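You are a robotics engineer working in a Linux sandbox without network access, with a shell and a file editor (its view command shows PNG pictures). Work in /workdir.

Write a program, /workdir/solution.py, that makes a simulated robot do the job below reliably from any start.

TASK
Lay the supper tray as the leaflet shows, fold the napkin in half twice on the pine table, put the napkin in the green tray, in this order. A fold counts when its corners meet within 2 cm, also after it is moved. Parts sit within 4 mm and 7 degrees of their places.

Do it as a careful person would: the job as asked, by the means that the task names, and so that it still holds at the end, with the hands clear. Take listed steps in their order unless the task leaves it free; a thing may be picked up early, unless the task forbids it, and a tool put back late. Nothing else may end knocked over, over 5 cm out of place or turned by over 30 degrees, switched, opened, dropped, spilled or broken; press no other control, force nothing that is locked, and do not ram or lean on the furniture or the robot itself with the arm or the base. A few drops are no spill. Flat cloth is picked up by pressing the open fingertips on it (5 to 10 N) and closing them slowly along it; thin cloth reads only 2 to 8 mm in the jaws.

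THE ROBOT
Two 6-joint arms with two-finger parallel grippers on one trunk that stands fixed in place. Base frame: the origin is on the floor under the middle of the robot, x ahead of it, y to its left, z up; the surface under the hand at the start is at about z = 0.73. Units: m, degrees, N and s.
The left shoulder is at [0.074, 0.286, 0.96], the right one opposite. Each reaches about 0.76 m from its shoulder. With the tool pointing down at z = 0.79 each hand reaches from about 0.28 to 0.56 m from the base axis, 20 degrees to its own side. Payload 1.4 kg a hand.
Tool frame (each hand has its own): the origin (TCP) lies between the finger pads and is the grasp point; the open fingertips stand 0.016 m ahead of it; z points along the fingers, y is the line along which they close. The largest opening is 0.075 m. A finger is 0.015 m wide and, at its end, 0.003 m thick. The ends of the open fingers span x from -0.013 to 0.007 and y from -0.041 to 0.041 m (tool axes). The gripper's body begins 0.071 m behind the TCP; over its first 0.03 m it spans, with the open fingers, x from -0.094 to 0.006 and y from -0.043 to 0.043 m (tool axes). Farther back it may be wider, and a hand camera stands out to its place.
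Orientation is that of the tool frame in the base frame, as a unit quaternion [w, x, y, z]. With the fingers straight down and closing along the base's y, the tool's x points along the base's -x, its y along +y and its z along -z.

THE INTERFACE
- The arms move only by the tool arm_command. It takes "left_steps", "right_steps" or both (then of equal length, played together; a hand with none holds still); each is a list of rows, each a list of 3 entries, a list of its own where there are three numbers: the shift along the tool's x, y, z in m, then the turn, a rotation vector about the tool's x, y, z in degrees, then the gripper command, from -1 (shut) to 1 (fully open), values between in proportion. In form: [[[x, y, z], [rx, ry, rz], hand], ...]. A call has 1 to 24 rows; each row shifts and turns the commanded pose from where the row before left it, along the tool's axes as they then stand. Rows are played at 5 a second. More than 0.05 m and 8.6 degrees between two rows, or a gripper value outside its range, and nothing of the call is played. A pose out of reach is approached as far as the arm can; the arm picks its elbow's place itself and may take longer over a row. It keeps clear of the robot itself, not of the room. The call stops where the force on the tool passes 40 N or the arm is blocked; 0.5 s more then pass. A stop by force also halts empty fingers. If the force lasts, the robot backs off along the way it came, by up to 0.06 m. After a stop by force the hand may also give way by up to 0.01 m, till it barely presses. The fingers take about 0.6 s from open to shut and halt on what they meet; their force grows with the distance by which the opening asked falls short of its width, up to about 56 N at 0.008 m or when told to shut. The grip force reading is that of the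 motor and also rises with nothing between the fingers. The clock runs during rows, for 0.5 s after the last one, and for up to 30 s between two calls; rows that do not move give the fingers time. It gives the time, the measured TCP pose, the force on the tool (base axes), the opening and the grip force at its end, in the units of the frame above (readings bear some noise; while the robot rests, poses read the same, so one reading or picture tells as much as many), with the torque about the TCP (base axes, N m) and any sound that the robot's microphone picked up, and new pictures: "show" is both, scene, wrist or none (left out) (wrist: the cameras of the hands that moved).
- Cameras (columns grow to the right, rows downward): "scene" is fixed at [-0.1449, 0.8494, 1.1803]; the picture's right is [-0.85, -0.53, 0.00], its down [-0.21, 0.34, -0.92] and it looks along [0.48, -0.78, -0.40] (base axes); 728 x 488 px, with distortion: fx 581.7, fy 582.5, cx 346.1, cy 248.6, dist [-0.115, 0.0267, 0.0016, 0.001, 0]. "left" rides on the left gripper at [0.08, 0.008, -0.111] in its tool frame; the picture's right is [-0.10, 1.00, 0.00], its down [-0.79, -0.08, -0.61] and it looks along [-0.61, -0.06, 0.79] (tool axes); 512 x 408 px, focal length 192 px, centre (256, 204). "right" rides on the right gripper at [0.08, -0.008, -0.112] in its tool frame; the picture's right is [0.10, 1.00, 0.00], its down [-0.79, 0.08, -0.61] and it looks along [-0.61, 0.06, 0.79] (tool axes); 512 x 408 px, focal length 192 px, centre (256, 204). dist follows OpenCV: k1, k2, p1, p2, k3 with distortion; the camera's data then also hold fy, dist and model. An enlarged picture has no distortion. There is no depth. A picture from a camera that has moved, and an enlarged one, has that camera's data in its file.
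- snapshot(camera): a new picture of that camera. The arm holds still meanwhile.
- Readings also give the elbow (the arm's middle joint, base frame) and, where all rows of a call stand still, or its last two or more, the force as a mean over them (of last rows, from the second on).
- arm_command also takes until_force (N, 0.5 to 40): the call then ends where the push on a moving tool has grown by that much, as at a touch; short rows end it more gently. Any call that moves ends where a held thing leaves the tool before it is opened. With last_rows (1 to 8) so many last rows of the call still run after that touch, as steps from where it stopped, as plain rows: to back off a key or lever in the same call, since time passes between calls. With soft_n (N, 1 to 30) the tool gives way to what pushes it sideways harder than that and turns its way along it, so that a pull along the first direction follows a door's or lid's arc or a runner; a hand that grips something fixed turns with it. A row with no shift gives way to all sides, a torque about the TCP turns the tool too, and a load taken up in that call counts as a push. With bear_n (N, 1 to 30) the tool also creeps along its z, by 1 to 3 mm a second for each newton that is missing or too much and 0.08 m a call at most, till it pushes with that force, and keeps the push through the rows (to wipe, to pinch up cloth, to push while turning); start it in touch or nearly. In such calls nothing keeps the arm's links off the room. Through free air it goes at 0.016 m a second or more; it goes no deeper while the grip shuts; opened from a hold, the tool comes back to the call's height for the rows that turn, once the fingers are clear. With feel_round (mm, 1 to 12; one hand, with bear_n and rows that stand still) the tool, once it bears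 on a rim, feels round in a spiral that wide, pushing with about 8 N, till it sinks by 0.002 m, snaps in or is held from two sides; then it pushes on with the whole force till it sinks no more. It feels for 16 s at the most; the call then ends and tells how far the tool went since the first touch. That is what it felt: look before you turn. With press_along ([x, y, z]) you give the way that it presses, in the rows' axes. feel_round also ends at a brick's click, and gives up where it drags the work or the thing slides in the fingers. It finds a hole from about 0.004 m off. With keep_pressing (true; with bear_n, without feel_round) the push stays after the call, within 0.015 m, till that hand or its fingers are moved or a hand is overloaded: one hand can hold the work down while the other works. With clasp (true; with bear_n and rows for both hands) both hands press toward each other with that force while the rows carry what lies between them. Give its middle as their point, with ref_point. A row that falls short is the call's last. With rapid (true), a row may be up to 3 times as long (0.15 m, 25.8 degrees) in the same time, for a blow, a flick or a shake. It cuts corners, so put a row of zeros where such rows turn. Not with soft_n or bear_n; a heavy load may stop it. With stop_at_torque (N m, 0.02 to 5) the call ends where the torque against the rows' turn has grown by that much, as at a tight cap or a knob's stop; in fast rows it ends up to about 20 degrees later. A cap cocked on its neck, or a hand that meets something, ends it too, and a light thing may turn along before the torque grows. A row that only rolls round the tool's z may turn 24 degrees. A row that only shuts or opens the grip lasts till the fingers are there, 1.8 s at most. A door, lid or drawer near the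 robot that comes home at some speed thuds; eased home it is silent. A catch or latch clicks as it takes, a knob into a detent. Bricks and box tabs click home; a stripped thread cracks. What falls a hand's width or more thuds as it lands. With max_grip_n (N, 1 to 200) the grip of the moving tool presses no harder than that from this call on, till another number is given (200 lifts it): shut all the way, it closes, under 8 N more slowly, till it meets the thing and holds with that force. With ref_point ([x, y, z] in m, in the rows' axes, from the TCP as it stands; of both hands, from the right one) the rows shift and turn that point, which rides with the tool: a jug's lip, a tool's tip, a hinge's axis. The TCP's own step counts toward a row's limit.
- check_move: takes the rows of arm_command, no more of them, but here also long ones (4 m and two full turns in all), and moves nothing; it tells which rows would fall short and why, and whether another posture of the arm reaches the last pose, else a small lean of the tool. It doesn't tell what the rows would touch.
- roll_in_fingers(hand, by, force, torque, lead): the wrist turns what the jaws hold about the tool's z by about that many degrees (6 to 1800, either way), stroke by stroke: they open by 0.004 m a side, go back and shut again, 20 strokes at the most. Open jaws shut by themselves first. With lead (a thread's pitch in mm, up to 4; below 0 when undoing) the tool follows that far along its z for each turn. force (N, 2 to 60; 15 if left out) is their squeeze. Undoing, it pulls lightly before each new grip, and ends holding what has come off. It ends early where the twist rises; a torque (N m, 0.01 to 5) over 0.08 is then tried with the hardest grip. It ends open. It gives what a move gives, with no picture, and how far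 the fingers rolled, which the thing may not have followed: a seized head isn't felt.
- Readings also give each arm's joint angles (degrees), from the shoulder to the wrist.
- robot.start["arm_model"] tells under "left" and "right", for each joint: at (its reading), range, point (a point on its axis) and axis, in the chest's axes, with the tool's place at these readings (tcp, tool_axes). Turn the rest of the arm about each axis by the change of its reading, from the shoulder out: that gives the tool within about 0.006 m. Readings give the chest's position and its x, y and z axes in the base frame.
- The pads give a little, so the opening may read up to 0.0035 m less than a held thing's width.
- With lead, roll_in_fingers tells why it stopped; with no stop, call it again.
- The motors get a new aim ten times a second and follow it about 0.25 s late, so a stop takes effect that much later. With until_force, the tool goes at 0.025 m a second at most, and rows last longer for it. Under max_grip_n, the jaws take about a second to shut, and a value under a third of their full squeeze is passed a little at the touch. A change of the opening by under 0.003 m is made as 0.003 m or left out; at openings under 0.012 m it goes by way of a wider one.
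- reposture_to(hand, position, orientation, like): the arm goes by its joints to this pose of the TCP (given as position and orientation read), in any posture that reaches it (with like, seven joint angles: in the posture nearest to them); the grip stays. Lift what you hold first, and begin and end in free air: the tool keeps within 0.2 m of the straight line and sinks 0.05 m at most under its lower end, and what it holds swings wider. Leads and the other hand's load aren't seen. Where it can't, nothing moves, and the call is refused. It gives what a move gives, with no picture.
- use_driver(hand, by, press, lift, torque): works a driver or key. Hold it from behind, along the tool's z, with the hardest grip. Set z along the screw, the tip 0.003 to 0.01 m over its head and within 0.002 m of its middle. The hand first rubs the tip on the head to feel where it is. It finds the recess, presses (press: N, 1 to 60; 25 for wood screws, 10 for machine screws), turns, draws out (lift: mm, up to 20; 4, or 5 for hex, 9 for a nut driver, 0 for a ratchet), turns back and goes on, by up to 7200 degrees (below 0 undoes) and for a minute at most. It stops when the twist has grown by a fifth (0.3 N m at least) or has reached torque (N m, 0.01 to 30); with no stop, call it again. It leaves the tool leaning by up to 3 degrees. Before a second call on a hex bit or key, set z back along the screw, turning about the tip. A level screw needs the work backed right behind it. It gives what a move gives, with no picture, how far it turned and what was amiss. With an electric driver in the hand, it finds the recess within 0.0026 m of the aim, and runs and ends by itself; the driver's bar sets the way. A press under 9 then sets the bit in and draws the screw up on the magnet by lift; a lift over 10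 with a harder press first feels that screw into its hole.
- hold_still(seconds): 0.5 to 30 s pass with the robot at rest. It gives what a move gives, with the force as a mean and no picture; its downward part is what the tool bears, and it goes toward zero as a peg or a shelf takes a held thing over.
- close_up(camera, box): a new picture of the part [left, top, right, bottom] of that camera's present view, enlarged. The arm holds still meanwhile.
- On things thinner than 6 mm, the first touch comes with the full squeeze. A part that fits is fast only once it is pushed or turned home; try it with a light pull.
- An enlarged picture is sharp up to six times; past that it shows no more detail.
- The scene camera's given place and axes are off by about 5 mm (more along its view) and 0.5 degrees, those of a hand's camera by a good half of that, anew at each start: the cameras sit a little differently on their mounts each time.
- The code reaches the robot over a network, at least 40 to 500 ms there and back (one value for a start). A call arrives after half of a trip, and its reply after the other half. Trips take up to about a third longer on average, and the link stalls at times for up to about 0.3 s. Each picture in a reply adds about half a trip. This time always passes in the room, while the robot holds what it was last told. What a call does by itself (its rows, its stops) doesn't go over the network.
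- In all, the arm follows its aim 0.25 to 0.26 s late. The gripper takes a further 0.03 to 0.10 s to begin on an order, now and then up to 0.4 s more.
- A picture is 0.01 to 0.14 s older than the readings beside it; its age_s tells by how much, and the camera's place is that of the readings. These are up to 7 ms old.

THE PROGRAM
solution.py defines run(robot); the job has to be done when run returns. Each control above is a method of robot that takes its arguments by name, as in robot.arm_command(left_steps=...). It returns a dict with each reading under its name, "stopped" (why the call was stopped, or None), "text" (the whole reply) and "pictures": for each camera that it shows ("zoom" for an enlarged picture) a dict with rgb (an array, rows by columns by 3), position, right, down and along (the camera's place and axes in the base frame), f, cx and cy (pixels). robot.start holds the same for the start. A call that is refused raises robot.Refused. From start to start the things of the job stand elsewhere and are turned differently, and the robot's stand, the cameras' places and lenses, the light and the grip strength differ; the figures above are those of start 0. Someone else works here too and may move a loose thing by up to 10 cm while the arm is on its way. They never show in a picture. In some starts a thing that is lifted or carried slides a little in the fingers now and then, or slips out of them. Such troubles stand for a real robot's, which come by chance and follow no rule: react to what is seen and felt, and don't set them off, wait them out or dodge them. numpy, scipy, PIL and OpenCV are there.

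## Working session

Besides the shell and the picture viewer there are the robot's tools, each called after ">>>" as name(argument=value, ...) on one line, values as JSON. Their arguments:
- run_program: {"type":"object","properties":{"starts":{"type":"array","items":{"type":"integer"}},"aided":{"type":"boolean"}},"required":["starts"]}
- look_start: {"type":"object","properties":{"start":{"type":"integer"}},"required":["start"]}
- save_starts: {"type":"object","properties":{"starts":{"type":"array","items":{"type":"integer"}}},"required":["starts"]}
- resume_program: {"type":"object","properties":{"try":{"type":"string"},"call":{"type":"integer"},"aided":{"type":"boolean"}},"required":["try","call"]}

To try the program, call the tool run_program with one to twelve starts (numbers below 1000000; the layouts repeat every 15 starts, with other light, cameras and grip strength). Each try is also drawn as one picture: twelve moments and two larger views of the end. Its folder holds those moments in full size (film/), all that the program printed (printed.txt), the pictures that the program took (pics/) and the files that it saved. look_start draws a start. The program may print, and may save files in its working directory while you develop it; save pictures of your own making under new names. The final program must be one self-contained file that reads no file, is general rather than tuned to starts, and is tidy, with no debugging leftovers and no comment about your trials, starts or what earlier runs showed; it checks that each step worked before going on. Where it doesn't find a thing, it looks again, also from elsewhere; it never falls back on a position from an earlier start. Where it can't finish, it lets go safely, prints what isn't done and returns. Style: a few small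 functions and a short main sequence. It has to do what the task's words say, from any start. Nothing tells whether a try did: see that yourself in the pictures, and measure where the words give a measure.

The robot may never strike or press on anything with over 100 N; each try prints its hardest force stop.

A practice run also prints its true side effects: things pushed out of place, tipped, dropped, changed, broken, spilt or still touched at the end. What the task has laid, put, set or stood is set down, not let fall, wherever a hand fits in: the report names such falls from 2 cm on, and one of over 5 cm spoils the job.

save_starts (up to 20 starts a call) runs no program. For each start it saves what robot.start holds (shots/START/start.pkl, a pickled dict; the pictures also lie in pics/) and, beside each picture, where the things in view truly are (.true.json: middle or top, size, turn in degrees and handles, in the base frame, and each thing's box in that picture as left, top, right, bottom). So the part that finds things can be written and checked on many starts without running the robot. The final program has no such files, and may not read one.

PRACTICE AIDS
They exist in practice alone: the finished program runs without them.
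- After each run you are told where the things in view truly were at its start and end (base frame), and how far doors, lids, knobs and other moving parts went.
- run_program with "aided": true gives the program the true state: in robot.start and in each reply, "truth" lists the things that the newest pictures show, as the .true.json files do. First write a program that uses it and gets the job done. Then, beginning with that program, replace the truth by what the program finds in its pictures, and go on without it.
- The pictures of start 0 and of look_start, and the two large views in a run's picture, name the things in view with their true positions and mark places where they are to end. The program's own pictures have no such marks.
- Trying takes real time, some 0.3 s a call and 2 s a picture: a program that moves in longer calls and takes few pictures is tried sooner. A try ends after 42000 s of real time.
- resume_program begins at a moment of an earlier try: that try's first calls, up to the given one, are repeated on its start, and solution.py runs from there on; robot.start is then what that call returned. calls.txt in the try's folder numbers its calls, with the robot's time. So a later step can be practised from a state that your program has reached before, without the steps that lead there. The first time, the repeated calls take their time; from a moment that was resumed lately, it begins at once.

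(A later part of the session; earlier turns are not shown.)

```bash
cd /workdir; wc -l src/*; cat src/a_base.py src/b_models.py src/c_seeing.py src/d_moving.py
```

```text
  189 src/a_base.py
  146 src/b_models.py
  281 src/c_seeing.py
   98 src/d_moving.py
  107 src/e_survey.py
  181 src/f_finding.py
  158 src/g_laying.py
  105 src/h_touch.py
  136 src/i_napkin.py
  212 src/j_folding.py
   40 src/k_main.py
 1653 total
"""Lay the supper tray, fold the napkin twice and put it in the green tray.

The arms' readings are several degrees off, so each picture of a known thing
also refines a model of each arm's errors. All poses are 4 x 4 matrices in the
base frame, and are true poses unless they are called readings.
"""
import functools
import itertools
from collections import namedtuple

import cv2
import numpy as np
from scipy import ndimage, signal
from scipy.spatial.transform import Rotation

TABLE = 0.73
HANDS = ("left", "right")
WIDE = 0.075    # largest opening of the jaws
TIP = 0.016     # how far the fingertips stand ahead of the TCP
STRETCHED = np.radians(25)    # with less bend in its elbow an arm no longer follows well
AHEAD, LEFT, UP = np.eye(3)


class Failed(Exception):
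    """A step of the job could not be done."""


# ---------------------------------------------------------------- geometry

def unit(v):
    return v / np.maximum(np.linalg.norm(v, axis=-1, keepdims=True), 1e-12)


def turn(rotvec):
    return cv2.Rodrigues(np.array(rotvec, float))[0]


def turn_of(rotation):
    return Rotation.from_matrix(rotation).as_rotvec()


def pose(position=(0, 0, 0), rotation=np.eye(3)):
    result = np.eye(4)
    result[:3, :3], result[:3, 3] = rotation, position
    return result


def flat_pose(x, y, z=TABLE, yaw=0.0):
    return pose((x, y, z), turn(UP * np.radians(yaw)))


def yaw_of(direction):
    return np.degrees(np.arctan2(direction[1], direction[0]))


def level(frame):
    return flat_pose(*frame[:3, 3], yaw_of(frame[:3, 0]))


def lean_of(frame):
    return np.degrees(np.arccos(np.clip(frame[2, 2], -1, 1)))


def apply(frame, points):
    return np.asarray(points) @ frame[:3, :3].T + frame[:3, 3]


def shifted(frame, by):
    return pose(frame[:3, 3] + by, frame[:3, :3])


def difference(a, b):
    """The shift and the turn, in base axes, that lead from pose a to pose b."""
    return np.r_[b[:3, 3] - a[:3, 3], turn_of(b[:3, :3] @ a[:3, :3].T)]


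def advanced(frame, by):
    return pose(frame[:3, 3] + by[:3], turn(by[3:]) @ frame[:3, :3])


def pointing(yaw, tilt=0.0, roll=0.0):
    """Tool axes with the fingers leaning from straight down: by tilt toward yaw, by roll to the left of it."""
    return Rotation.from_euler("ZXY", [yaw, roll, 180 - tilt], degrees=True).as_matrix()


def tips_at(point, rotation):
    return pose(point - TIP * rotation[:, 2], rotation)


def finger_at(point, rotation, side, opening):
    """The tool's pose when the tip of the finger on that side is at the point."""
    return tips_at(point - rotation[:, 1] * np.sign(rotation[:, 1] @ side) * opening / 2, rotation)


def leaned(rotation, toward, degrees):
    return turn(np.cross(toward, UP) * np.radians(degrees)) @ rotation


def circle(radius, count=48):
    angles = np.linspace(0, 2 * np.pi, count, endpoint=False)
    return radius * np.c_[np.cos(angles), np.sin(angles), np.zeros(count)]


class Chain:
    """Kinematics of one arm; joint angles are in radians."""

    def __init__(self, model, chest):
        self.used = [j for j, axis in enumerate(model["axis"]) if any(axis)]
        self.axes = unit(np.array(model["axis"])[self.used])
        self.points = np.array(model["point"])[self.used] + chest
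        self.home = np.radians(model["at"])[self.used]
        self.limits = np.radians(model["range"])[self.used]
        self.tool = pose(model["tcp"] + chest, turn(turn_of(np.transpose(model["tool_axes"]))))

    def forward(self, joints):
        """The tool's pose and its Jacobian."""
        frame, axes, points = np.eye(4), [], []
        for axis, point, angle in zip(self.axes, self.points, joints - self.home):
            axes.append(frame[:3, :3] @ axis)
            points.append(apply(frame, point))
            rotation = turn(axis * angle)
            frame = frame @ pose(point - rotation @ point, rotation)
        frame = frame @ self.tool
        return frame, np.c_[np.cross(axes, frame[:3, 3] - points), axes].T

    def inverse(self, target, joints):
        """Joint angles that come nearest to the target, and the distance left over."""
        for _ in range(25):
            frame, jacobian = self.forward(joints)
            error = difference(frame, target)
            if np.abs(error).max() < 2e-5:
                break
            step = jacobian.T @ np.linalg.solve(jacobian @ jacobian.T + 1e-5 * np.eye(6), error)
            joints = joints + step * min(1.0, 0.5 / np.abs(step).max())
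            joints[2] = max(joints[2], STRETCHED - 0.15)
        return joints, np.linalg.norm(error)


class Estimate:
    """A Kalman filter over named groups of unknowns."""

    def __init__(self):
        self.mean, self.cov, self.slots = np.zeros(0), np.zeros((0, 0)), {}

    def reset(self, name, mean, sigma):
        if name not in self.slots:
            self.slots[name] = len(self.mean) + np.arange(len(sigma))
            self.mean = np.pad(self.mean, (0, len(sigma)))
            self.cov = np.pad(self.cov, (0, len(sigma)))
        self.fade(name, 0.0, sigma)
        self.mean[self.slots[name]] = mean

    def fade(self, name, kept, sigma):
        """Keep only a share of a group, and add new uncertainty to it."""
        slot = self.slots[name]
        self.mean[slot] *= kept
        self.cov[slot] *= kept
        self.cov[:, slot] *= kept
        self.cov[slot, slot] += np.square(sigma)

    def get(self, name, mean=None):
        return (self.mean if mean is None else mean)[self.slots[name]]

    def put(self, name, frame, sigma):
        self.reset(name, np.r_[frame[:3, 3], turn_of(frame[:3, :3])], sigma)

    def where(self, name, mean=None):
        values = self.get(name, mean)
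        return pose(values[:3], turn(values[3:]))

    def solve(self, residuals, names, mean, outlier):
        """A robust Gauss-Newton step from mean; the result is not yet taken over."""
        errors = residuals(mean)
        jacobian = np.zeros((len(errors), len(mean)))
        for i in np.concatenate([self.slots[name] for name in names]):
            nudged = mean.copy()
            nudged[i] += 1e-6
            jacobian[:, i] = (residuals(nudged) - errors) / 1e-6
        prior, step = np.linalg.inv(self.cov), np.zeros(len(mean))
        for scale in outlier * np.array([4, 2, 1, 1, 1]):
            weighted = jacobian.T / (1 + ((errors + jacobian @ step) / scale) ** 2) ** 2
            cov = np.linalg.inv(prior + weighted @ jacobian)
            step = cov @ (prior @ (self.mean - mean) - weighted @ errors)
        return mean + step, (cov + cov.T) / 2

    def update(self, residuals, names, outlier):
        self.mean, self.cov = self.solve(residuals, names, self.mean, outlier)


# ---------------------------------------------------------------- what things look like

class Edge(namedtuple("Edge", "rows outward colour top_only")):
    """The outermost of some rows of points, one under the other; its colour falls off outward.

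    With top_only it counts only where the topmost row is outermost.
    """

    def seen_from(self, camera):
        rays = self.rows - camera[:3, 3]
        outermost = np.arctan2(np.sum(rays * self.outward, axis=2), -rays[..., 2]).argmax(axis=0)
        points = self.rows[outermost, np.arange(len(outermost))]
        return points, np.cross(UP, self.outward), ~(self.top_only & (outermost > 0))


class Silhouette(namedtuple("Silhouette", "body cover colour")):
    """The outline of a convex body, where another one does not cover it."""

    def seen_from(self, camera):
        def flat(points):
            local = apply(np.linalg.inv(camera), points)
            return np.float32(1000 * local[:, :2] / local[:, 2:])

        corners = self.body[cv2.convexHull(flat(self.body), clockwise=True, returnPoints=False).ravel()]
        points = np.concatenate([np.linspace(a, b, 1 + int(np.linalg.norm(b - a) / 0.004), endpoint=False)
                                 for a, b in zip(corners, np.roll(corners, -1, axis=0))])
        ways, cover = np.roll(points, -1, axis=0) - points, cv2.convexHull(flat(self.cover))
        shown = [cv2.pointPolygonTest(cover, point.tolist(), True) < -5 for point in flat(points + ways / 2)]
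        return points + ways / 2, unit(ways), np.array(shown)


PINE_WARMTH, PINE_TINT = 0.39, 0.04
CONTRAST = {
    "red": lambda r, g, b: r - 1.6 * g + 0.45 * b,
    "gold": lambda r, g, b: g - 0.6 * b,
    "green": lambda r, g, b: (1.5 * g - r - 0.5 * b) * 160 / (g + 60),
    "celadon": lambda r, g, b: 1.6 * g - r,
    "navy": lambda r, g, b: b - r,
    "white": lambda r, g, b: np.minimum(r, b),
}


def lathed(profile):
    return np.concatenate([circle(radius) + z * UP for radius, z in profile])


def round_edge(profile, colour, top_only=False, centre=(0, 0), sense=1):
    return Edge(lathed(profile).reshape(len(profile), -1, 3) + (*centre, 0), sense * circle(1.0), colour, top_only)


def straight_edges(corners, heights, colour, trim, top_only=False):
    """The sides of an anticlockwise polygon, without its corners."""
    corners, edges = np.pad(corners, ((0, 0), (0, 1))), []
    for a, b in zip(corners, np.roll(corners, -1, axis=0)):
        along, count = unit(b - a), max(6, int(np.linalg.norm(b - a) / 0.008))
        rows = np.array([np.linspace(a + trim * along, b - trim * along, count) + z * UP for z in heights])
        edges.append(Edge(rows, np.tile(np.cross(along, UP), (count, 1)), colour, top_only))
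    return edges


def rectangle(x, y):
    return np.array([(x, y), (-x, y), (-x, -y), (x, -y)])


TRAY_HALF, TRAY_FLOOR, REST_TOP = (0.085, 0.1375), 0.005, 0.0195
GREEN_HALF, GREEN_FLOOR, GREEN_RIM = 0.105, 0.005, 0.030
STICK_HALF, STICK_THICK, STAND_TOP = 0.106, 0.007, 0.0135
NAPKIN, CLOTH = 0.322, 0.0013

# What stands in the hands' way: half its ground plan, its height, and how much it leans back.
Box = namedtuple("Box", "half height slope")
BOXES = {
    "tray": Box(TRAY_HALF, 0.012, 0),
    "green tray": Box((GREEN_HALF, GREEN_HALF), GREEN_RIM, 0),
    "stand": Box((0.032, 0.095), 0.02, 0),
    "leaflet": Box((0.09, 0.21), 0.27, 0.7),
}

# The rim's radius and height, the same for points down the wall, and the radius of the foot.
Vessel = namedtuple("Vessel", "radius height wall foot colour")
VESSELS = {
    "rice bowl": Vessel(0.0497, 0.0545, [(0.0497, 0.0545), (0.043, 0.023)], 0.0243, "white"),
    "relish dish": Vessel(0.0287, 0.0265, [(0.0265, 0.0265), (0.0287, 0.0255), (0.0273, 0.013)], 0.0182, "green"),
    "tea cup": Vessel(0.0267, 0.0575, [(0.0267, 0.0575), (0.0255, 0.02), (0.0248, 0.014)], 0.0201, "navy"),
}
FOOT, RING = 0.006, 0.0043    # the height of the feet, and how far outside them the tray's gold rings run
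STICKS = ("first chopstick", "second chopstick")

# The leaflet's steps, as places in the tray's frame: x away from the diner, y to the diner's left.
PLACES = {
    "rice bowl": (0.0225, 0.078, TRAY_FLOOR),
    "relish dish": (0.030, -0.018, TRAY_FLOOR),
    "tea cup": (0.030, -0.094, TRAY_FLOOR),
    "first chopstick": (-0.0615, 0, REST_TOP + STICK_THICK / 2),
    "second chopstick": (-0.05, 0, REST_TOP + STICK_THICK / 2),
}
# The jaws' opening before a thing is taken, while it is held, and to let it go.
OPENINGS = {"rice bowl": (0.03, 0.005, 0.02), "relish dish": (WIDE, 0.057, 0.068),
            "tea cup": (WIDE, 0.053, 0.066), **dict.fromkeys(STICKS, (0.018, 0.006, 0.0095))}

STICK_SIDES = straight_edges([(0.0024, STICK_HALF), (-0.0024, STICK_HALF), (-0.0035, -STICK_HALF),
                              (0.0035, -STICK_HALF)], (0.003, -0.003), "white", 0.001)
THICK_END = 4 * [STICK_SIDES[2]]    # so that it counts as much as a long side
BODIES = {**{name: lathed([*v.wall, (v.foot, 0)]) for name, v in VESSELS.items()},
          **dict.fromkeys(STICKS, np.concatenate([side.rows[0] for side in STICK_SIDES]))}
EDGES = {
    # The vessels are known by their rims alone, as their glossy walls mirror what they stand on.
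    "rice bowl": [round_edge([VESSELS["rice bowl"][:2]], "white")],
    "relish dish": [round_edge([VESSELS["relish dish"][:2]], "celadon")],
    "tea cup": [round_edge([(0.0267, 0.0575), (0.0255, 0.013)], "navy", True),
                round_edge([(0.0235, 0.0575)], "navy", sense=-1)],
    **dict.fromkeys(STICKS, STICK_SIDES + THICK_END),
    "tray": straight_edges(rectangle(*TRAY_HALF), (0.013, 0.004), "red", 0.016)
    + [round_edge([(v.foot + RING + sense * 0.002, z) for z in (0.010, TRAY_FLOOR)], "gold", True, PLACES[name][:2], sense)
       for name, v in VESSELS.items() for sense in (1, -1)],
    "green tray": straight_edges(rectangle(GREEN_HALF, GREEN_HALF), (GREEN_RIM, 0), "green", 0.02, True),
}


def held_edges(name):
    """A vessel in the hand shows from the side, so all of its outline is used."""
    if name in STICKS:
        return EDGES[name]
    vessel = VESSELS[name]
    body, foot = (lathed([*part, (vessel.foot, FOOT)]) for part in (vessel.wall, [(vessel.foot, 0)]))
    return [Silhouette(body, foot, vessel.colour), Silhouette(foot, body, vessel.colour), *EDGES[name][1:]]


# Convex pieces of the gripper in the tool's frame; a finger's y counts from its inner face.
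FINGER = [
    [(0.006, 0, TIP), (0.006, 0.003, TIP), (-0.009, 0, TIP), (-0.009, 0.003, TIP),
     (0.006, 0, -0.056), (0.006, 0.022, -0.056), (-0.05, 0, -0.056), (-0.05, 0.022, -0.056)],
    [(-0.009, 0, TIP), (-0.094, 0, -0.05), (-0.094, 0.008, -0.056), (0, 0, -0.056), (0, 0.02, -0.056)],
]
PALM = list(itertools.product((-0.09, 0.006), (-0.05, 0.05), (-0.056, -0.1)))
WRIST = [list(itertools.product((0.0, 0.1), (-0.025, 0.025), (-0.1, -0.135))),
         list(itertools.product((-0.09, 0.0), (-0.045, 0.045), (-0.1, -0.2)))]
FINGER_END = np.array([(0.005, 0.0077, -0.012), (0.006, 0.0027, 0.015), (0.006, 0.0002, TIP),
                       (-0.008, 0.0002, TIP), (-0.02, 0.0002, 0.004)])


def gripper_pieces(opening):
    return [(np.array(piece) + [0, opening / 2, 0]) * [1, side, 1]
            for piece in FINGER for side in (1, -1)] + [np.array(PALM)]


# ---------------------------------------------------------------- seeing

class Arm:
    """One arm with the estimate of its errors."""

    # Joint offsets, shift of the base, shift of the tool, shift and turn of the camera.
    SIGMA = np.r_[np.radians([0.5, 1, 1, 4, 3, 4]), [0.02] * 3, [0.006] * 3, [0.003] * 3, [0.005] * 3]
    # What those leave unexplained; it changes as the joints move.
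    SLACK = np.array([0.0012] * 3 + [0.004] * 3)

    def __init__(self, robot, hand, estimate):
        start = robot.start
        self.robot, self.hand, self.estimate, self.slack = robot, hand, estimate, hand + " slack"
        self.chain = Chain(start["arm_model"][hand], np.array(start["chest position"]))
        self.joints, self.side = self.chain.home, 1 if hand == "left" else -1
        estimate.reset(hand, 0.0, self.SIGMA)
< truncated lines 364-422 >
...* (1, 1, 0)))
        return reading


def camera_reading(picture):
    axes = np.c_[picture["right"], picture["down"], picture["along"]]
    return pose(picture["position"], turn(turn_of(axes)))


def hues(rgb):
    """How far each pixel tends to yellow rather than blue, and to red rather than green."""
    r, g, b = np.moveaxis(np.log(rgb + 6), -1, 0)
    return g - b, r - 1.45 * g + 0.45 * b


def colour_gains(rgb):
    """The gains that take a camera's colour cast out of a picture of the pine table."""
    rgb, gains = cv2.blur(np.float32(rgb), (3, 3)), np.ones(3)
    for _ in range(3):
        warm, tint = hues(rgb * gains)
        woody = (rgb[..., 0] > 60) & (rgb[..., 0] < 250) & (np.abs(tint - PINE_TINT) < 0.17) & (warm > 0.25)
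        if woody.mean() > 0.02:
            excess = np.median(warm[woody]) - PINE_WARMTH
            gains *= np.exp([PINE_TINT - np.median(tint[woody]) - 0.45 * excess, 0, excess])
    return np.float32(gains)


class View:
    """A picture from a hand's camera. It is to be used before that hand moves on."""

    def __init__(self, arm, picture):
        arm.follow(camera_reading(picture) @ np.linalg.inv(arm.mount))
        self.arm, self.f, self.centre = arm, picture["f"], np.array([picture["cx"], picture["cy"]]) - 0.5
        self.rgb = cv2.GaussianBlur(picture["rgb"] * arm.gains, (0, 0), 0.7)

    def camera(self, mean=None):
        return self.arm.tool(mean=mean) @ self.arm.camera_in_tool(mean)

    def pixels(self, points, camera=None):
        local = apply(np.linalg.inv(self.camera() if camera is None else camera), points)
        return self.f * local[..., :2] / np.maximum(local[..., 2:], 1e-3) + self.centre

    def on_plane(self, pixels, z):
        camera = self.camera()
        rays = np.c_[(pixels - self.centre) / self.f, np.ones(len(pixels))] @ camera[:3, :3].T
        return camera[:3, 3] + rays * (z - camera[2, 3]) / np.minimum(rays[:, 2:], -1e-3)

    def open_pixels(self):
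        """1 where the hand's own gripper doesn't hide the room."""
        mask = np.ones(self.rgb.shape[:2], np.float32)
        for piece in gripper_pieces(self.arm.opening):
            outline = cv2.convexHull(np.int32(self.pixels(piece, self.arm.camera_in_tool()).round()))
            cv2.fillConvexPoly(mask, outline, 0)
            cv2.polylines(mask, [outline], True, 0, int(self.f / 50))
        return mask

    def colours(self):
        """Masks of the colours that tell the things apart."""
        warm, tint = hues(self.rgb)
        lit = self.rgb.max(axis=2) > 35
        woody = lit & (np.abs(tint) < 0.13) & (warm > 0.25)
        wood = np.median(warm[woody]) if woody.mean() > 0.05 else PINE_WARMTH
        blue = lit & (warm < wood - 0.55) & (tint < -0.25)
        return {
            "red": lit & (tint > 0.25),
            "brown": (tint > 0.14) & (warm > 0.1),
            "green": lit & (tint < -0.16) & (warm > -0.04),
            "blue": blue,
            "cloth": lit & (warm < wood - 0.45) & (self.rgb[..., 2] > 1.18 * self.rgb[..., 0]),
            "navy": (warm < wood - 0.48) & ~ndimage.binary_dilation(blue, iterations=4),
            "wood": woody & (warm > wood - 0.14),
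            "white": (np.abs(tint) < 0.1) & (warm > -0.1) & (warm < wood - 0.2) & (self.rgb[..., 1] > 70),
        }


def sample(image, pixels):
    pixels = np.float32(np.clip(pixels, -9999, 9999))
    return cv2.remap(np.float32(image), pixels[..., 0], pixels[..., 1], cv2.INTER_LINEAR)


def find_edge(view, edge, camera, reach, clear):
    """Search across an edge for its step in colour: its points in view, their pixels, normals, success.

    The camera's pose is given in the frame of the thing.
    """
    points, directions, shown = edge.seen_from(camera)
    pixels, rows = view.pixels(points, camera), np.arange(len(points))
    along = unit(view.pixels(points + 1e-4 * directions, camera) - pixels)
    normals = along[:, ::-1] * [-1, 1]
    scale = view.f / np.linalg.norm(points - camera[:3, 3], axis=1)
    offsets = np.outer(np.maximum(reach * scale, 2.5), np.linspace(-1.25, 1.25, 51))
    lines = pixels[:, None] + offsets[..., None] * normals[:, None]
    profile = np.mean([sample(view.rgb, lines + aside * along[:, None]) for aside in (-1.5, 0, 1.5)], axis=0)
    spacing = np.median(offsets[:, 1] - offsets[:, 0])
    blur = max(1.0, 0.8 / spacing)
    drop = -ndimage.gaussian_filter1d(CONTRAST[edge.colour](*np.moveaxis(profile, -1, 0)), blur, order=1)
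    drop *= 2.5 * blur / (profile.mean(axis=(1, 2))[:, None] + 20)
    best = 4 + np.argmax((drop * np.exp(-np.linspace(-1, 1, 51) ** 2))[:, 4:-4], axis=1)
    found = (drop[rows, best] > 0.04) & (best > 4) & (best < 46)
    free = sample(clear, lines) > 0.99
    seen = free[:, 20:31].all(axis=1) & shown
    found &= free[rows, best - 4] & free[rows, best + 4]
    return [a[seen] for a in (points, lines[rows, best], normals / np.hypot(1, 0.0008 * scale)[:, None], found)]


def unhidden(view, name):
    """1 where neither the gripper nor a vessel hides this thing."""
    estimate, clear = view.arm.estimate, view.open_pixels()

    def distance(thing):
        return np.linalg.norm(estimate.get(thing)[:2] - view.camera()[:2, 3])

    for other in VESSELS.keys() & estimate.slots.keys() - {name}:
        outline = view.pixels(apply(estimate.where(other), BODIES[other]))
        if np.abs(outline).max() < 1e4 and (name not in VESSELS or distance(other) < distance(name) + 0.03):
            cv2.fillConvexPoly(clear, cv2.convexHull(np.int32(outline)), 0)
    return clear


def fit(view, name, reach=0.005, least=0.55, mean=None, edges=None):
    """Lay a thing's edges on the picture; if enough of them match, update its pose and the arm's errors."""
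    estimate, clear = view.arm.estimate, unhidden(view, name)
    mean = estimate.mean if mean is None else mean

    def residuals(values):
        expected = view.pixels(apply(estimate.where(name, values), points[found]), view.camera(values))
        return np.sum((expected - pixels[found]) * normals[found], axis=1)

    for width in [*np.geomspace(reach, 0.0015, 2 + int(reach / 0.004)), 0.0015]:
        camera = np.linalg.inv(estimate.where(name, mean)) @ view.camera(mean)
        parts = [find_edge(view, edge, camera, width, clear) for edge in edges or EDGES[name]]
        points, pixels, normals, found = map(np.concatenate, zip(*parts))
        if found.sum() < 12:
            return False
        mean, cov = estimate.solve(residuals, [view.arm.hand, view.arm.slack, name], mean, max(0.8, width / 0.003))
    matched = np.sum(np.abs(residuals(mean)) < 1.0)
    TRACE("fit", view, name, mean, points, pixels, found, matched, residuals(mean))  # DEV
    if matched < max(12, least * len(found)):
        return False
    estimate.mean, estimate.cov = mean, cov
    return True


def fit_fingers(view):
    """Correct the camera's place on the hand by where the ends of the open fingers show."""
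    arm = view.arm
    ends = [(FINGER_END + [0, arm.opening / 2, 0]) * [1, side, 1] for side in (1, -1)]
    slopes = np.gradient(cv2.GaussianBlur(np.log(view.rgb + 10), (0, 0), view.f / 400), axis=(1, 0))
    shifts = np.array(list(itertools.product(np.linspace(-0.07, 0.07, 85) * view.f, repeat=2)))
    seen = []
    for end in ends:
        corners = view.pixels(end, arm.camera_in_tool())
        outline = np.concatenate([np.linspace(a, b, count, endpoint=False)
                                  for a, b, count in zip(corners, corners[1:], (24, 4, 12, 12))])
        along, lines = unit(np.diff(outline, axis=0)), outline[:-1] + shifts[:, None]
        step = sample(slopes[0], lines) * along[:, 1:] - sample(slopes[1], lines) * along[:, :1]
        seen.append(corners[2] + shifts[np.sqrt(np.linalg.norm(step, axis=2)).sum(axis=1).argmax()])

    def residuals(mean):
        expected = view.pixels([end[2] for end in ends], arm.camera_in_tool(mean))
        return np.ravel(expected - seen) / (0.003 * view.f)

    arm.estimate.update(residuals, [arm.hand], 6)
    TRACE("fingers", np.round(residuals(arm.estimate.mean), 1))  # DEV


# The table seen from above, as a grid of cells.
CELL = 0.002
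GRID = np.stack(np.meshgrid(np.arange(0.1, 0.9, CELL), np.arange(-0.7, 0.6, CELL), indexing="ij"), axis=-1)


def from_above(view, z=TABLE):
    """The colour masks laid on the level plane at z; under "seen", where the view reaches."""
    pixels = view.pixels(np.dstack([GRID, np.full(GRID.shape[:2], z)]))
    seen = sample(view.open_pixels(), pixels) > 0.99
    masks = {name: seen & (sample(mask, pixels) > 0.5) for name, mask in view.colours().items()}
    return {"seen": seen, "rgb": sample(view.rgb, pixels), **masks}


def stencil(outlines, yaw, margin):
    """Grid masks of some convex outlines turned by yaw, and of a band round them."""
    size = int((np.linalg.norm(np.concatenate(outlines), axis=1).max() + margin) / CELL) + 2
    inside = np.zeros((2 * size + 1, 2 * size + 1), np.uint8)
    for outline in outlines:
        cells = outline[:, :2] @ flat_pose(0, 0, 0, yaw)[:2, :2].T / CELL + size
        cv2.fillConvexPoly(inside, np.int32(cells[:, ::-1].round()), 1)
    distance = cv2.distanceTransform(1 - inside, cv2.DIST_L2, 3) * CELL
    return np.float32(inside), np.float32((distance > 0.4 * margin) & (distance < margin))


def best_match(mask, around, seen, outlines, yaws=(0,), margin=0.02):
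    """Where the outlines are filled by one mask and surrounded by the other: (score, x, y, yaw)."""
    def share(image, kernel):
        total, visible = (cv2.filter2D(np.float32(a), -1, kernel, borderType=cv2.BORDER_CONSTANT)
                          for a in (image & seen, seen))
        return total / np.maximum(visible, 0.6 * kernel.sum())

    matches = []
    for yaw in yaws:
        inside, band = stencil(outlines, yaw, margin)
        score = share(mask, inside) * share(around, band)
        score = cv2.GaussianBlur(score, (0, 0), 2)
        cell = np.unravel_index(score.argmax(), score.shape)
        matches.append((score[cell], *GRID[cell], yaw))
    return max(matches)


# ---------------------------------------------------------------- moving

PLAY = np.radians(0.45)    # how far a joint at rest may lag behind its command


def row(begin, end, opening):
    step = np.linalg.inv(begin) @ end
    return [step[:3, 3].tolist(), np.degrees(turn_of(step[:3, :3])).tolist(),
            float(np.clip(2 * opening / WIDE - 1, -1, 1))]


def allowed(arm, path, opening):
    """Whether the arm can pass through these poses, with a little to spare toward the robot's body."""
    if min(map(arm.room, path)) < 1:
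        return False
    readings = [arm.aim] + [arm.reading_for(shifted(target, (-0.005, 0, 0))) for target in path]
    steps = [row(a, b, opening) for a, b in zip(readings, readings[1:])]
    return "fall short" not in arm.robot.check_move(**{arm.hand + "_steps": steps})["text"]


def play(rows, show="none", **options):
    """Send each arm's rows of (reading, opening); the reply to the last call."""
    count = max(map(len, rows.values()))
    for first in range(0, count, 24):
        steps = {}
        for arm, own in rows.items():
            for reading, arm.asked in own[first:first + 24]:
                reading = arm.drawn_in(reading)
                steps.setdefault(arm.hand + "_steps", []).append(row(arm.aim, reading, arm.asked))
                arm.aim = reading
        reply = arm.robot.arm_command(**steps, show=show if first + 24 >= count else "none", **options)
        reply["stopped"] = reply["stopped"] or next((key for key in reply if "out of reach" in key), None)
        for arm in rows:
            arm.read(reply)
            jacobian = arm.chain.forward(arm.joints)[1]
            lag = np.clip(np.linalg.pinv(jacobian) @ difference(arm.reading, arm.aim), -PLAY, PLAY)
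            if reply["stopped"]:
                arm.aim, arm.load = arm.reading, 0.0
            elif not arm.load:
                arm.aim = advanced(arm.reading, jacobian @ lag)
        if reply["stopped"]:
            break
    return reply


def move(paths, step=0.03, opening=None, **options):
    """Lead each arm through its poses, the arms in step with each other; the opening is for the last leg."""
    rows, stations = {arm: [(arm.aim, None)] for arm in paths}, list(zip(*paths.values()))
    for targets in stations:
        if min(arm.room(target) for arm, target in zip(paths, targets)) < 0:
            raise Failed("a pose is out of reach")
        legs = {arm: (rows[arm][-1][0], difference(rows[arm][-1][0], arm.reading_for(target)))
                for arm, target in zip(paths, targets)}
        count = 1 + int(max(max(np.linalg.norm(way[:3]) / step, np.linalg.norm(way[3:]) / 0.14)
                            for _, way in legs.values()))
        for arm, (begin, way) in legs.items():
            jaws = opening if opening is not None and targets is stations[-1] else arm.asked
            rows[arm] += [(advanced(begin, way * (i + 1) / count), jaws) for i in range(count)]
    settling = 3 if "show" in options else 0    # a picture is older than its readings
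    reply = play({arm: own[1:] + settling * own[-1:] for arm, own in rows.items()}, **options)
    if reply["stopped"] and "until_force" not in options:
        raise Failed(f"a move was stopped: {reply['stopped']}")
    return reply


def grip(arms, opening, count=1, **options):
    return play({arm: [(arm.aim, value) for value in np.linspace(arm.asked, opening, count + 1)[1:]]
                 for arm in arms}, **options)


def holding(arm):
    return arm.asked < 0.001 < arm.opening


def steer(targets):
    """A short move, reckoned from where the hands have got to, which makes up for the joints' friction."""
    errors = {arm: difference(arm.tool(), target) for arm, target in targets.items()}
    count = 1 + int(max(np.linalg.norm(error * [1, 1, 1, 0.1, 0.1, 0.1]) for error in errors.values()) / 0.007)
    reply = play({arm: [(advanced(arm.aim, error * (i + 1) / count), arm.asked) for i in range(count)]
                  for arm, error in errors.items()})
    TRACE("steer", *[np.round(difference(t, a.tool())[:3] * 1e3, 1) for a, t in targets.items()])  # DEV
    if reply["stopped"]:
        raise Failed(f"a move was stopped: {reply['stopped']}")


def glance(arm, around=None):
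    """A new picture from this hand: all of its view, or enlarged to just hold the points."""
    if around is None:
        return View(arm, arm.robot.snapshot(camera=arm.hand)["pictures"][arm.hand])
    lens = arm.robot.start["pictures"][arm.hand]
    size = np.array(lens["rgb"].shape[1::-1])
    local = apply(np.linalg.inv(arm.tool() @ arm.camera_in_tool()), around)
    pixels = lens["f"] * local[:, :2] / np.maximum(local[:, 2:], 1e-3) + [lens["cx"], lens["cy"]]
    low = np.clip(pixels.min(axis=0), 0, size - 64)
    box = np.r_[low, np.clip(pixels.max(axis=0), low + 64, size)]
    return View(arm, arm.robot.close_up(camera=arm.hand, box=[int(v) for v in box])["pictures"]["zoom"])
```

```bash
cd /workdir; sed -n 1,85p src/c_seeing.py; cat src/e_survey.py src/f_finding.py
```

```text
# ---------------------------------------------------------------- seeing

class Arm:
    """One arm with the estimate of its errors."""

    # Joint offsets, shift of the base, shift of the tool, shift and turn of the camera.
    SIGMA = np.r_[np.radians([0.5, 1, 1, 4, 3, 4]), [0.02] * 3, [0.006] * 3, [0.003] * 3, [0.005] * 3]
    # What those leave unexplained; it changes as the joints move.
    SLACK = np.array([0.0012] * 3 + [0.004] * 3)

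    def __init__(self, robot, hand, estimate):
        start = robot.start
        self.robot, self.hand, self.estimate, self.slack = robot, hand, estimate, hand + " slack"
        self.chain = Chain(start["arm_model"][hand], np.array(start["chest position"]))
        self.joints, self.side = self.chain.home, 1 if hand == "left" else -1
        estimate.reset(hand, 0.0, self.SIGMA)
        estimate.reset(self.slack, 0.0, self.SLACK)
        self.read(start)
        self.aim, self.asked, self.load = self.reading, self.opening, 0.0
        self.mount = np.linalg.inv(self.reading) @ camera_reading(start["pictures"][hand])
        self.gains = colour_gains(start["pictures"][hand]["rgb"])
        self.anchor()

    def anchor(self):
        """Take in that the fingertips lie within some millimetres of their reading."""
        def residuals(mean):
            return (self.tool(mean=mean) - self.reading)[:3, 3] / 0.007
        self.estimate.update(residuals, [self.hand], 9)

    def read(self, reply):
        w, x, y, z = reply[self.hand + "_orientation"]
        self.opening = reply[self.hand + "_opening"]
        self.force = np.array(reply.get(self.hand + "_mean force", reply[self.hand + "_force"]))
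        self.follow(pose(reply[self.hand + "_position"], Rotation.from_quat([x, y, z, w]).as_matrix()))

    def follow(self, reading):
        joints = self.chain.inverse(reading, self.joints)[0]
        kept = np.exp(-np.linalg.norm(joints - self.joints))
        self.estimate.fade(self.slack, kept, self.SLACK * np.sqrt(1 - kept ** 2))
        self.reading, self.joints = reading, joints

    def tool(self, joints=None, mean=None):
        errors, slack = self.estimate.get(self.hand, mean), self.estimate.get(self.slack, mean)
        frame = self.chain.forward((self.joints if joints is None else joints) + errors[:6])[0]
        return pose(apply(frame, errors[9:12]) + errors[6:9] + slack[:3], turn(slack[3:]) @ frame[:3, :3])

    def camera_in_tool(self, mean=None):
        errors = self.estimate.get(self.hand, mean)
        return pose(self.mount[:3, 3] + errors[12:15], turn(errors[15:]) @ self.mount[:3, :3])

    def joints_for(self, target):
        """The joint readings at which the tool truly has this pose, and the distance left over."""
        errors, slack = self.estimate.get(self.hand), self.estimate.get(self.slack)
        rotation = turn(-slack[3:]) @ target[:3, :3]
        position = target[:3, 3] - slack[:3] - errors[6:9] - rotation @ errors[9:12]
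        joints, miss = self.chain.inverse(pose(position, rotation), self.chain.home)
        return joints - errors[:6], miss

    def reading_for(self, target):
        joints = self.joints_for(target)[0]
        return self.chain.forward(joints)[0] @ np.linalg.inv(self.tool(joints)) @ target

    def room(self, target):
        """Degrees left to the nearest joint limit, or to a stretched elbow; below 0 out of reach."""
        joints, miss = self.joints_for(target)
        low, high = self.chain.limits.T
        margins = [*(joints - low), *(high - joints), 2 * (joints[2] - STRETCHED)]
        return -90.0 if miss > 1e-3 else np.degrees(min(margins))

    def drawn_in(self, reading):
        """This reading, or one nearer to the shoulder if it would stretch the elbow."""
        for _ in range(20):
            if self.chain.inverse(reading, self.joints)[0][2] > STRETCHED - 0.02:
                break
            reading = shifted(reading, 0.004 * unit((self.chain.points[0] - reading[:3, 3]) * (1, 1, 0)))
        return reading


def camera_reading(picture):
    axes = np.c_[picture["right"], picture["down"], picture["along"]]
    return pose(picture["position"], turn(turn_of(axes)))


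def hues(rgb):
    """How far each pixel tends to yellow rather than blue, and to red rather than green."""
# ---------------------------------------------------------------- looking round

# Poses (x, y, z, yaw, tilt, roll) of the left and the right hand, well above all that stands on the table.
LOOKOUTS = [
    ((0.33, 0.28, 0.93, 0, -5, 0), (0.30, -0.28, 0.93, 0, -5, 0)),
    ((0.38, 0.28, 0.90, 70, 5, 0), (0.36, -0.20, 0.88, -75, 10, 0)),
    ((0.35, -0.08, 0.90, -5, -5, -20), (0.45, -0.32, 0.93, 0, 0, 0)),
    ((0.40, 0.28, 0.88, -75, 15, 0), (0.38, -0.30, 0.88, 70, 15, 0)),
]
ON_TABLE = [0.05, 0.05, 1e-4, 1e-4, 1e-4, 0.2]    # how uncertain the place and the turn of a tray are at first
TRAYS = {"tray": ("red", TRAY_HALF, 0.008), "green tray": ("green", (GREEN_HALF, GREEN_HALF), 0.02)}


def lookout(x, y, z, *angles):
    return pose((x, y, z), pointing(*angles))


def find_tray(view, name, known):
    """Search the whole view for one of the trays; if its place is known, this tells the arm's errors."""
    estimate, (colour, half, height) = view.arm.estimate, TRAYS[name]
    masks = from_above(view, TABLE + height)
    score, x, y, yaw = best_match(masks[colour], ~masks[colour], masks["seen"], [rectangle(*half)], range(-40, 45, 8))
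    TRACE("find", name, np.round([score, x, y, yaw], 3))  # DEV
    if score < 0.5:
        return False
    before = estimate.mean.copy(), estimate.cov.copy(), dict(estimate.slots)
    if not known:
        estimate.put(name, flat_pose(x, y, TABLE, yaw), ON_TABLE)
    middle = view.pixels((x, y, TABLE))
    mean, _ = estimate.solve(lambda m: (view.pixels(estimate.get(name, m)[:3], view.camera(m)) - middle) / 4,
                             [view.arm.hand, name], estimate.mean, 99)
    if fit(view, name, 0.014 if known else 0.025, mean=mean):
        return True
    estimate.mean, estimate.cov, estimate.slots = before
    return False


def find_wall(view):
    """Where the table ends to the right of the tray, counted from the tray's middle."""
    estimate, masks = view.arm.estimate, from_above(view)
    x, y = estimate.get("tray")[:2]
    rows, ys = np.abs(GRID[:, 0, 0] - x - 0.15) < 0.2, GRID[0, :, 1]
    bare = masks["wood"][rows].sum(axis=0) <= 0.25 * masks["seen"][rows].sum(axis=0)
    wall = ys[bare & (ys < y - TRAY_HALF[1] - 0.02)].max()
    TRACE("wall", wall - y)  # DEV
    return wall - y


def overview(arms):
    """The colour masks of the whole table, each half as the hand above it sees it."""
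    estimate = arms[0].estimate
    x = max(estimate.get("tray")[0] - 0.02, 0.27)
    y = (estimate.get("tray")[1] + estimate.get("green tray")[1]) / 2
    reply = move({arm: [lookout(x, y + 0.15 * arm.side, 1.03, -8 * arm.side, 15)] for arm in arms},
                 step=0.04, opening=WIDE, show="wrist")
    views = [View(arm, reply["pictures"][arm.hand]) for arm in arms]
    for view, (nearer, farther) in zip(views[::-1], itertools.permutations(TRAYS)):
        if not fit(view, nearer, 0.012):
            find_tray(view, nearer, False)
        fit(view, farther, 0.012)
    left, right = map(from_above, views)
    on_left = left["seen"] & ((GRID[..., 1] > y) | ~right["seen"])
    return {name: np.where(on_left, left[name], right[name]) for name in left if name != "rgb"}


def find_obstacles(estimate, masks):
    """Find the chopsticks' stand by its dark rails, and the leaflet by its lower edge."""
    ahead, left = np.moveaxis(GRID - estimate.get("tray")[:2], -1, 0)
    dark = masks["brown"] & (left > TRAY_HALF[1] + 0.01) & (ahead < 0.2)
    rails = [rectangle(0.014, 0.06), *(rectangle(0.035, 0.006) + (0, y) for y in (-0.063, 0.063))]
    score, x, y, yaw = best_match(dark, ~dark, masks["seen"], rails, range(-40, 41, 4))
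    TRACE("stand", np.round([score, x, y, yaw], 3))  # DEV
    if score > 0.25:
        estimate.put("stand", flat_pose(x, y, TABLE, yaw), [0.01] * 6)
    paper = ndimage.binary_opening(masks["white"], iterations=3) & (ahead > 0.2)
    foot = paper & np.roll(masks["wood"] | masks["cloth"], 7, axis=0)
    depth, width = BOXES["leaflet"].half
    score, x, y, yaw = best_match(foot, ~foot, masks["seen"], [rectangle(0.005, width)], range(-30, 31, 2))
    TRACE("leaflet", np.round([score, x, y, yaw], 3))  # DEV
    if score > 0.25:
        estimate.put("leaflet", flat_pose(x, y, TABLE, yaw) @ pose((depth - 0.007, 0, 0)), [0.01] * 6)


def survey(arms):
    """Look at the trays from several sides, which finds them and tells the arms' errors."""
    reply, known, walls, views = arms[0].robot.start, set(), [], {arm: [] for arm in arms}
    for poses in [None] + LOOKOUTS:
        if poses:
            reply = move({arm: [lookout(*p)] for arm, p in zip(arms, poses)}, show="wrist")
        for arm, nearest in zip(arms[::-1], TRAYS):
            view = View(arm, reply["pictures"][arm.hand])
            views[arm].append(view)
            for name in dict.fromkeys([nearest, "tray"]):
                if (name == nearest or name in known) and find_tray(view, name, name in known):
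                    known.add(name)
            if nearest == "tray" and "tray" in known:
                walls.append(find_wall(view))
    for arm in arms:
        view = View(arm, reply["pictures"][arm.hand])
        view.rgb = np.mean([v.rgb for v in views[arm]], axis=0)
        fit_fingers(view)
    if len(known) < len(TRAYS):
        raise Failed("the trays were not found")
    arm.estimate.reset("wall", arm.estimate.get("tray")[1] + np.median(walls), [0.01])
    find_obstacles(arm.estimate, overview(arms))


# ---------------------------------------------------------------- finding a way

HOVER = 0.05
CLEAR = TABLE + 0.11    # a hand at this height passes over all that stands on the table


def hand_points(opening):
    """Points all over the hand, in the tool's frame."""
    return np.concatenate([np.linspace(a, b, 5) for piece in gripper_pieces(opening) + WRIST
                           for a, b in itertools.combinations(np.array(piece), 2)])


def box_gaps(estimate, points, names):
    """How far each point stays from the nearest of these boxes."""
    gaps = np.ones(len(points))
    for name in estimate.slots.keys() & names:
        local, box = apply(np.linalg.inv(estimate.where(name)), points), BOXES[name]
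        beside = (np.abs(local[:, :2] - np.outer(local[:, 2], (box.slope, 0))) - box.half).max(axis=1)
        gaps = np.minimum(gaps, np.maximum(beside, local[:, 2] - box.height))
    return gaps


def clearance(estimate, points, but=None):
    """How far the points stay from the wall, the leaflet and the vessels."""
    gaps = [points[:, 1].min() - estimate.get("wall")[0], box_gaps(estimate, points, ["leaflet"]).min()]
    for name in VESSELS.keys() & estimate.slots.keys() - {but}:
        x, y, z = (points - estimate.get(name)[:3]).T
        gaps.append(np.maximum(np.hypot(x, y) - VESSELS[name].radius, z - VESSELS[name].height).min())
    return min(gaps)


def plan_way(arm, begin, end, points, heights, load=None):
    """The lowest, and then the straightest, way on which these points of the tool pass the other things."""
    def gap(frame):
        return clearance(arm.estimate, apply(frame, points), load)

    way = (end - begin)[:3, 3]
    halfway = arm.tool((arm.joints_for(begin)[0] + arm.joints_for(end)[0]) / 2)[:3, :3]
    asides = sorted(np.arange(-6, 7) * 0.02, key=abs)
    usable = functools.cache(lambda up: allowed(arm, [shifted(frame, up * UP) for frame in (begin, end)], arm.opening))
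    for height, aside, share in itertools.product(heights, asides, (0.5, 0.25, 0.75)):
        if aside and not usable(height):
            continue
        bend = pose(begin[:3, 3] + share * way + aside * unit(np.cross(UP, way)), halfway)
        if load:
            bend[:3, :3] = advanced(begin, share * difference(begin, end))[:3, :3]
        path = [shifted(frame, height * UP) for frame in (begin, bend, end)]
        needed = min(0.012, gap(path[0]) - 0.002, gap(path[2]) - 0.002)
        if all(gap(advanced(a, part * difference(a, b))) > needed for a, b in zip(path, path[1:])
               for part in np.linspace(0, 1, 9)) and allowed(arm, path, arm.opening):
            TRACE("way", height, share, round(aside, 2), round(needed, 3))  # DEV
            return path
    raise Failed("there is no free way for the hand")


def travel(arm, target, opening):
    """Take the empty hand up, across and down to a pose."""
    begin, end = (shifted(frame, max(0, CLEAR - frame[2, 3]) * UP) for frame in (arm.tool(), target))
    path = plan_way(arm, begin, end, hand_points(max(opening, arm.opening)), (0, -0.02, -0.035))
    move({arm: path + [target] * (not np.allclose(path[-1], target))}, opening=opening)


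def overlook(arm, point, distance=0.32):
    """A pose from which the hand's camera has the point in the middle of its free view."""
    yaw = yaw_of(point - arm.chain.points[0])
    sight = arm.mount[:3, 3] + distance * np.array([-0.2, 0, 0.98])
    targets = [pose(point - pointing(yaw, tilt) @ sight, pointing(yaw, tilt)) for tilt in range(-10, 46, 5)]
    return max(targets, key=lambda target: min(arm.room(target), 25))


# ---------------------------------------------------------------- finding the tableware

# How uncertain the place and the turn of a thing are.
STANDING = [0.02, 0.02, 0.0005, 0.01, 0.01, 1e-4]
PERCHED = [0.01, 0.01, 0.003, 0.08, 0.08, 1e-4]
LYING = [0.02, 0.02, 0.001, 0.015, 1e-4, 0.1]
HELD = [0.003, 0.003, 0.003, 0.03, 0.03, 0.03]
# Places to look at, in the tray's frame.
SEARCHED = [(0.17, 0, 0), (0.29, 0, 0), (0, 0.27, 0), (0, 0.38, 0), (0.2, 0.15, 0), (0, 0.15, 0), (0, 0, 0)]


def place_of(estimate, name):
    return estimate.where("tray") @ pose(PLACES[name])


def spot_vessel(view, name):
    """The place with the best round rim of the right size and colour."""
    vessel = VESSELS[name]
    masks = from_above(view, TABLE + vessel.height)
    dx, dy = np.gradient(cv2.GaussianBlur(np.log(masks["rgb"] + 10), (0, 0), 0.8), axis=(0, 1))
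    grain = np.sum((dx + 1j * dy) ** 2, axis=2) / (np.sum(dx ** 2 + dy ** 2, axis=2) + 0.003) * masks["seen"]
    cells = np.add.outer(np.arange(-30, 31), 1j * np.arange(-30, 31)) * CELL
    ring = np.exp(-((np.abs(cells) - vessel.radius) / CELL) ** 2)
    roundness = signal.fftconvolve(grain, ring * np.exp(-2j * np.angle(cells)) / ring.sum(), "same").real
    colour, napkin = (cv2.GaussianBlur(np.float32(masks[key]), (0, 0), 0.7 * vessel.radius / CELL)
                      for key in (vessel.colour, "blue"))
    reached = np.linalg.norm(GRID - view.arm.chain.points[0, :2], axis=2) < 0.72
    score = roundness * np.minimum(colour / (0.1 if vessel.colour == "navy" else 0.3), 1) * (napkin < 0.2) * reached
    cell = np.unravel_index(score.argmax(), score.shape)
    TRACE("spot", name, round(score[cell], 2), round(colour[cell], 2), GRID[cell])  # DEV
    return flat_pose(*GRID[cell]) if score[cell] > 0.35 else None


def spot_stick(view, name):
    """The pose of the best pale line, other than the one that the other chopstick makes."""
    estimate, height = view.arm.estimate, TABLE + STAND_TOP + STICK_THICK / 2
    masks = from_above(view, height)
    pale = np.log(masks["rgb"].min(axis=2) + 10)
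    ridge = masks["seen"] & (cv2.morphologyEx(pale, cv2.MORPH_TOPHAT, np.ones((7, 7))) > 0.16)
    ridge &= ~ndimage.binary_closing(masks["blue"], iterations=5)
    for other in set(STICKS) & estimate.slots.keys() - {name}:
        local = np.abs((GRID - estimate.get(other)[:2]) @ estimate.where(other)[:2, :2])
        ridge &= (local[..., 0] > 0.007) | (local[..., 1] > STICK_HALF + 0.01)
    ground = masks["wood"] | masks["brown"] | masks["red"] | masks["blue"]
    score, x, y, yaw = best_match(ridge, ground, masks["seen"], [rectangle(0.002, STICK_HALF)], range(-50, 51, 2))
    TRACE("spot", name, np.round([score, x, y, yaw], 3))  # DEV
    if score < 0.3:
        return None
    across, along = np.meshgrid(np.arange(-5, 6) * CELL, np.arange(-70, 71) * CELL)
    band = apply(flat_pose(x, y, height, yaw), np.dstack([across, along, 0 * along]))
    ridge, brown, red, seen = (sample(mask, (band[..., 1::-1] - GRID[0, 0, ::-1]) / CELL) > 0.5
                               for mask in (ridge, masks["brown"], masks["red"], masks["seen"]))
    # The thick end is where the line begins; what shows beside the line tells what it lies on.
    end = 8 + np.correlate(ridge[:, 4:7].any(axis=1), np.r_[np.full(8, -2.0), np.ones(24)])[:70].argmax()
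    if not seen[end - 4, 5]:
        return None
    rails = brown[end:end + 52].any() and brown[end + 52:end + 105].any()
    support = REST_TOP if red[end:].mean() > 0.2 else STAND_TOP if rails else 0
    end = view.on_plane(view.pixels(band[end, 5:6]), TABLE + support + STICK_THICK / 2)[0]
    return flat_pose(*end, yaw) @ pose((0, STICK_HALF, 0))


def look(arm, reply=None):
    """The reply's picture, or else a new one; the trays in it tell the arm's present errors."""
    view = View(arm, reply["pictures"][arm.hand]) if reply else glance(arm)
    view.trays = [name for name in TRAYS if fit(view, name, 0.007, 0.45)]
    return view


def measure(arm, name, frame):
    """Find a thing close to where it is expected, in an enlarged picture; in the fingers it may have slid down."""
    estimate = arm.estimate
    view = glance(arm, np.concatenate([apply(frame, BODIES[name] + margin) for margin in circle(0.018, 4)]))
    if holding(arm):
        sigma, edges, guesses = HELD, held_edges(name), [(0.004, 0), (0.008, 0), (0.008, -0.01 * UP)]
    elif name in STICKS:
        sigma, edges, guesses = LYING, EDGES[name], [(0.006, along * frame[:3, 1]) for along in (0, 0.008, -0.008, 0.016)]
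    else:
        on_tray = box_gaps(estimate, frame[None, :3, 3], ["tray"])[0] < 0.02
        sigma, edges, guesses = PERCHED if on_tray else STANDING, EDGES[name], [(0.008, 0), (0.004, 0)]
    for reach, offset in guesses:
        estimate.put(name, shifted(frame, offset), sigma)
        if name in VESSELS and fit(view, name, reach, 0.8, edges=edges):
            return True
        if name in STICKS and fit(view, name, reach, 0.7) and fit(view, name, 0.002, edges=THICK_END):
            return True
    estimate.put(name, frame, sigma)
    return False


def find(view, name):
    """Search the whole view for a piece of tableware."""
    frame = (spot_vessel if name in VESSELS else spot_stick)(view, name)
    return frame is not None and measure(view.arm, name, frame)


def search(arm, names):
    """Look where the things were seen last, and then from elsewhere, till they are found."""
    estimate, missing = arm.estimate, list(names)
    tray = estimate.where("tray")
    points = [estimate.get(name)[:3] - 0.04 * LEFT * (name not in VESSELS)
              for name in names + ["stand"] * (names[0] in STICKS) if name in estimate.slots]
    for x, y, _ in points + list(apply(tray, SEARCHED if names[0] in VESSELS else SEARCHED[2:])):
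        travel(arm, overlook(arm, np.array([max(x, 0.28), max(y, tray[1, 3] - 0.03), TABLE])), WIDE)
        view = look(arm)
        missing = [name for name in missing if not find(view, name)]
        if not missing:
            return
    raise Failed(f"the {missing[0]} was not found")
```

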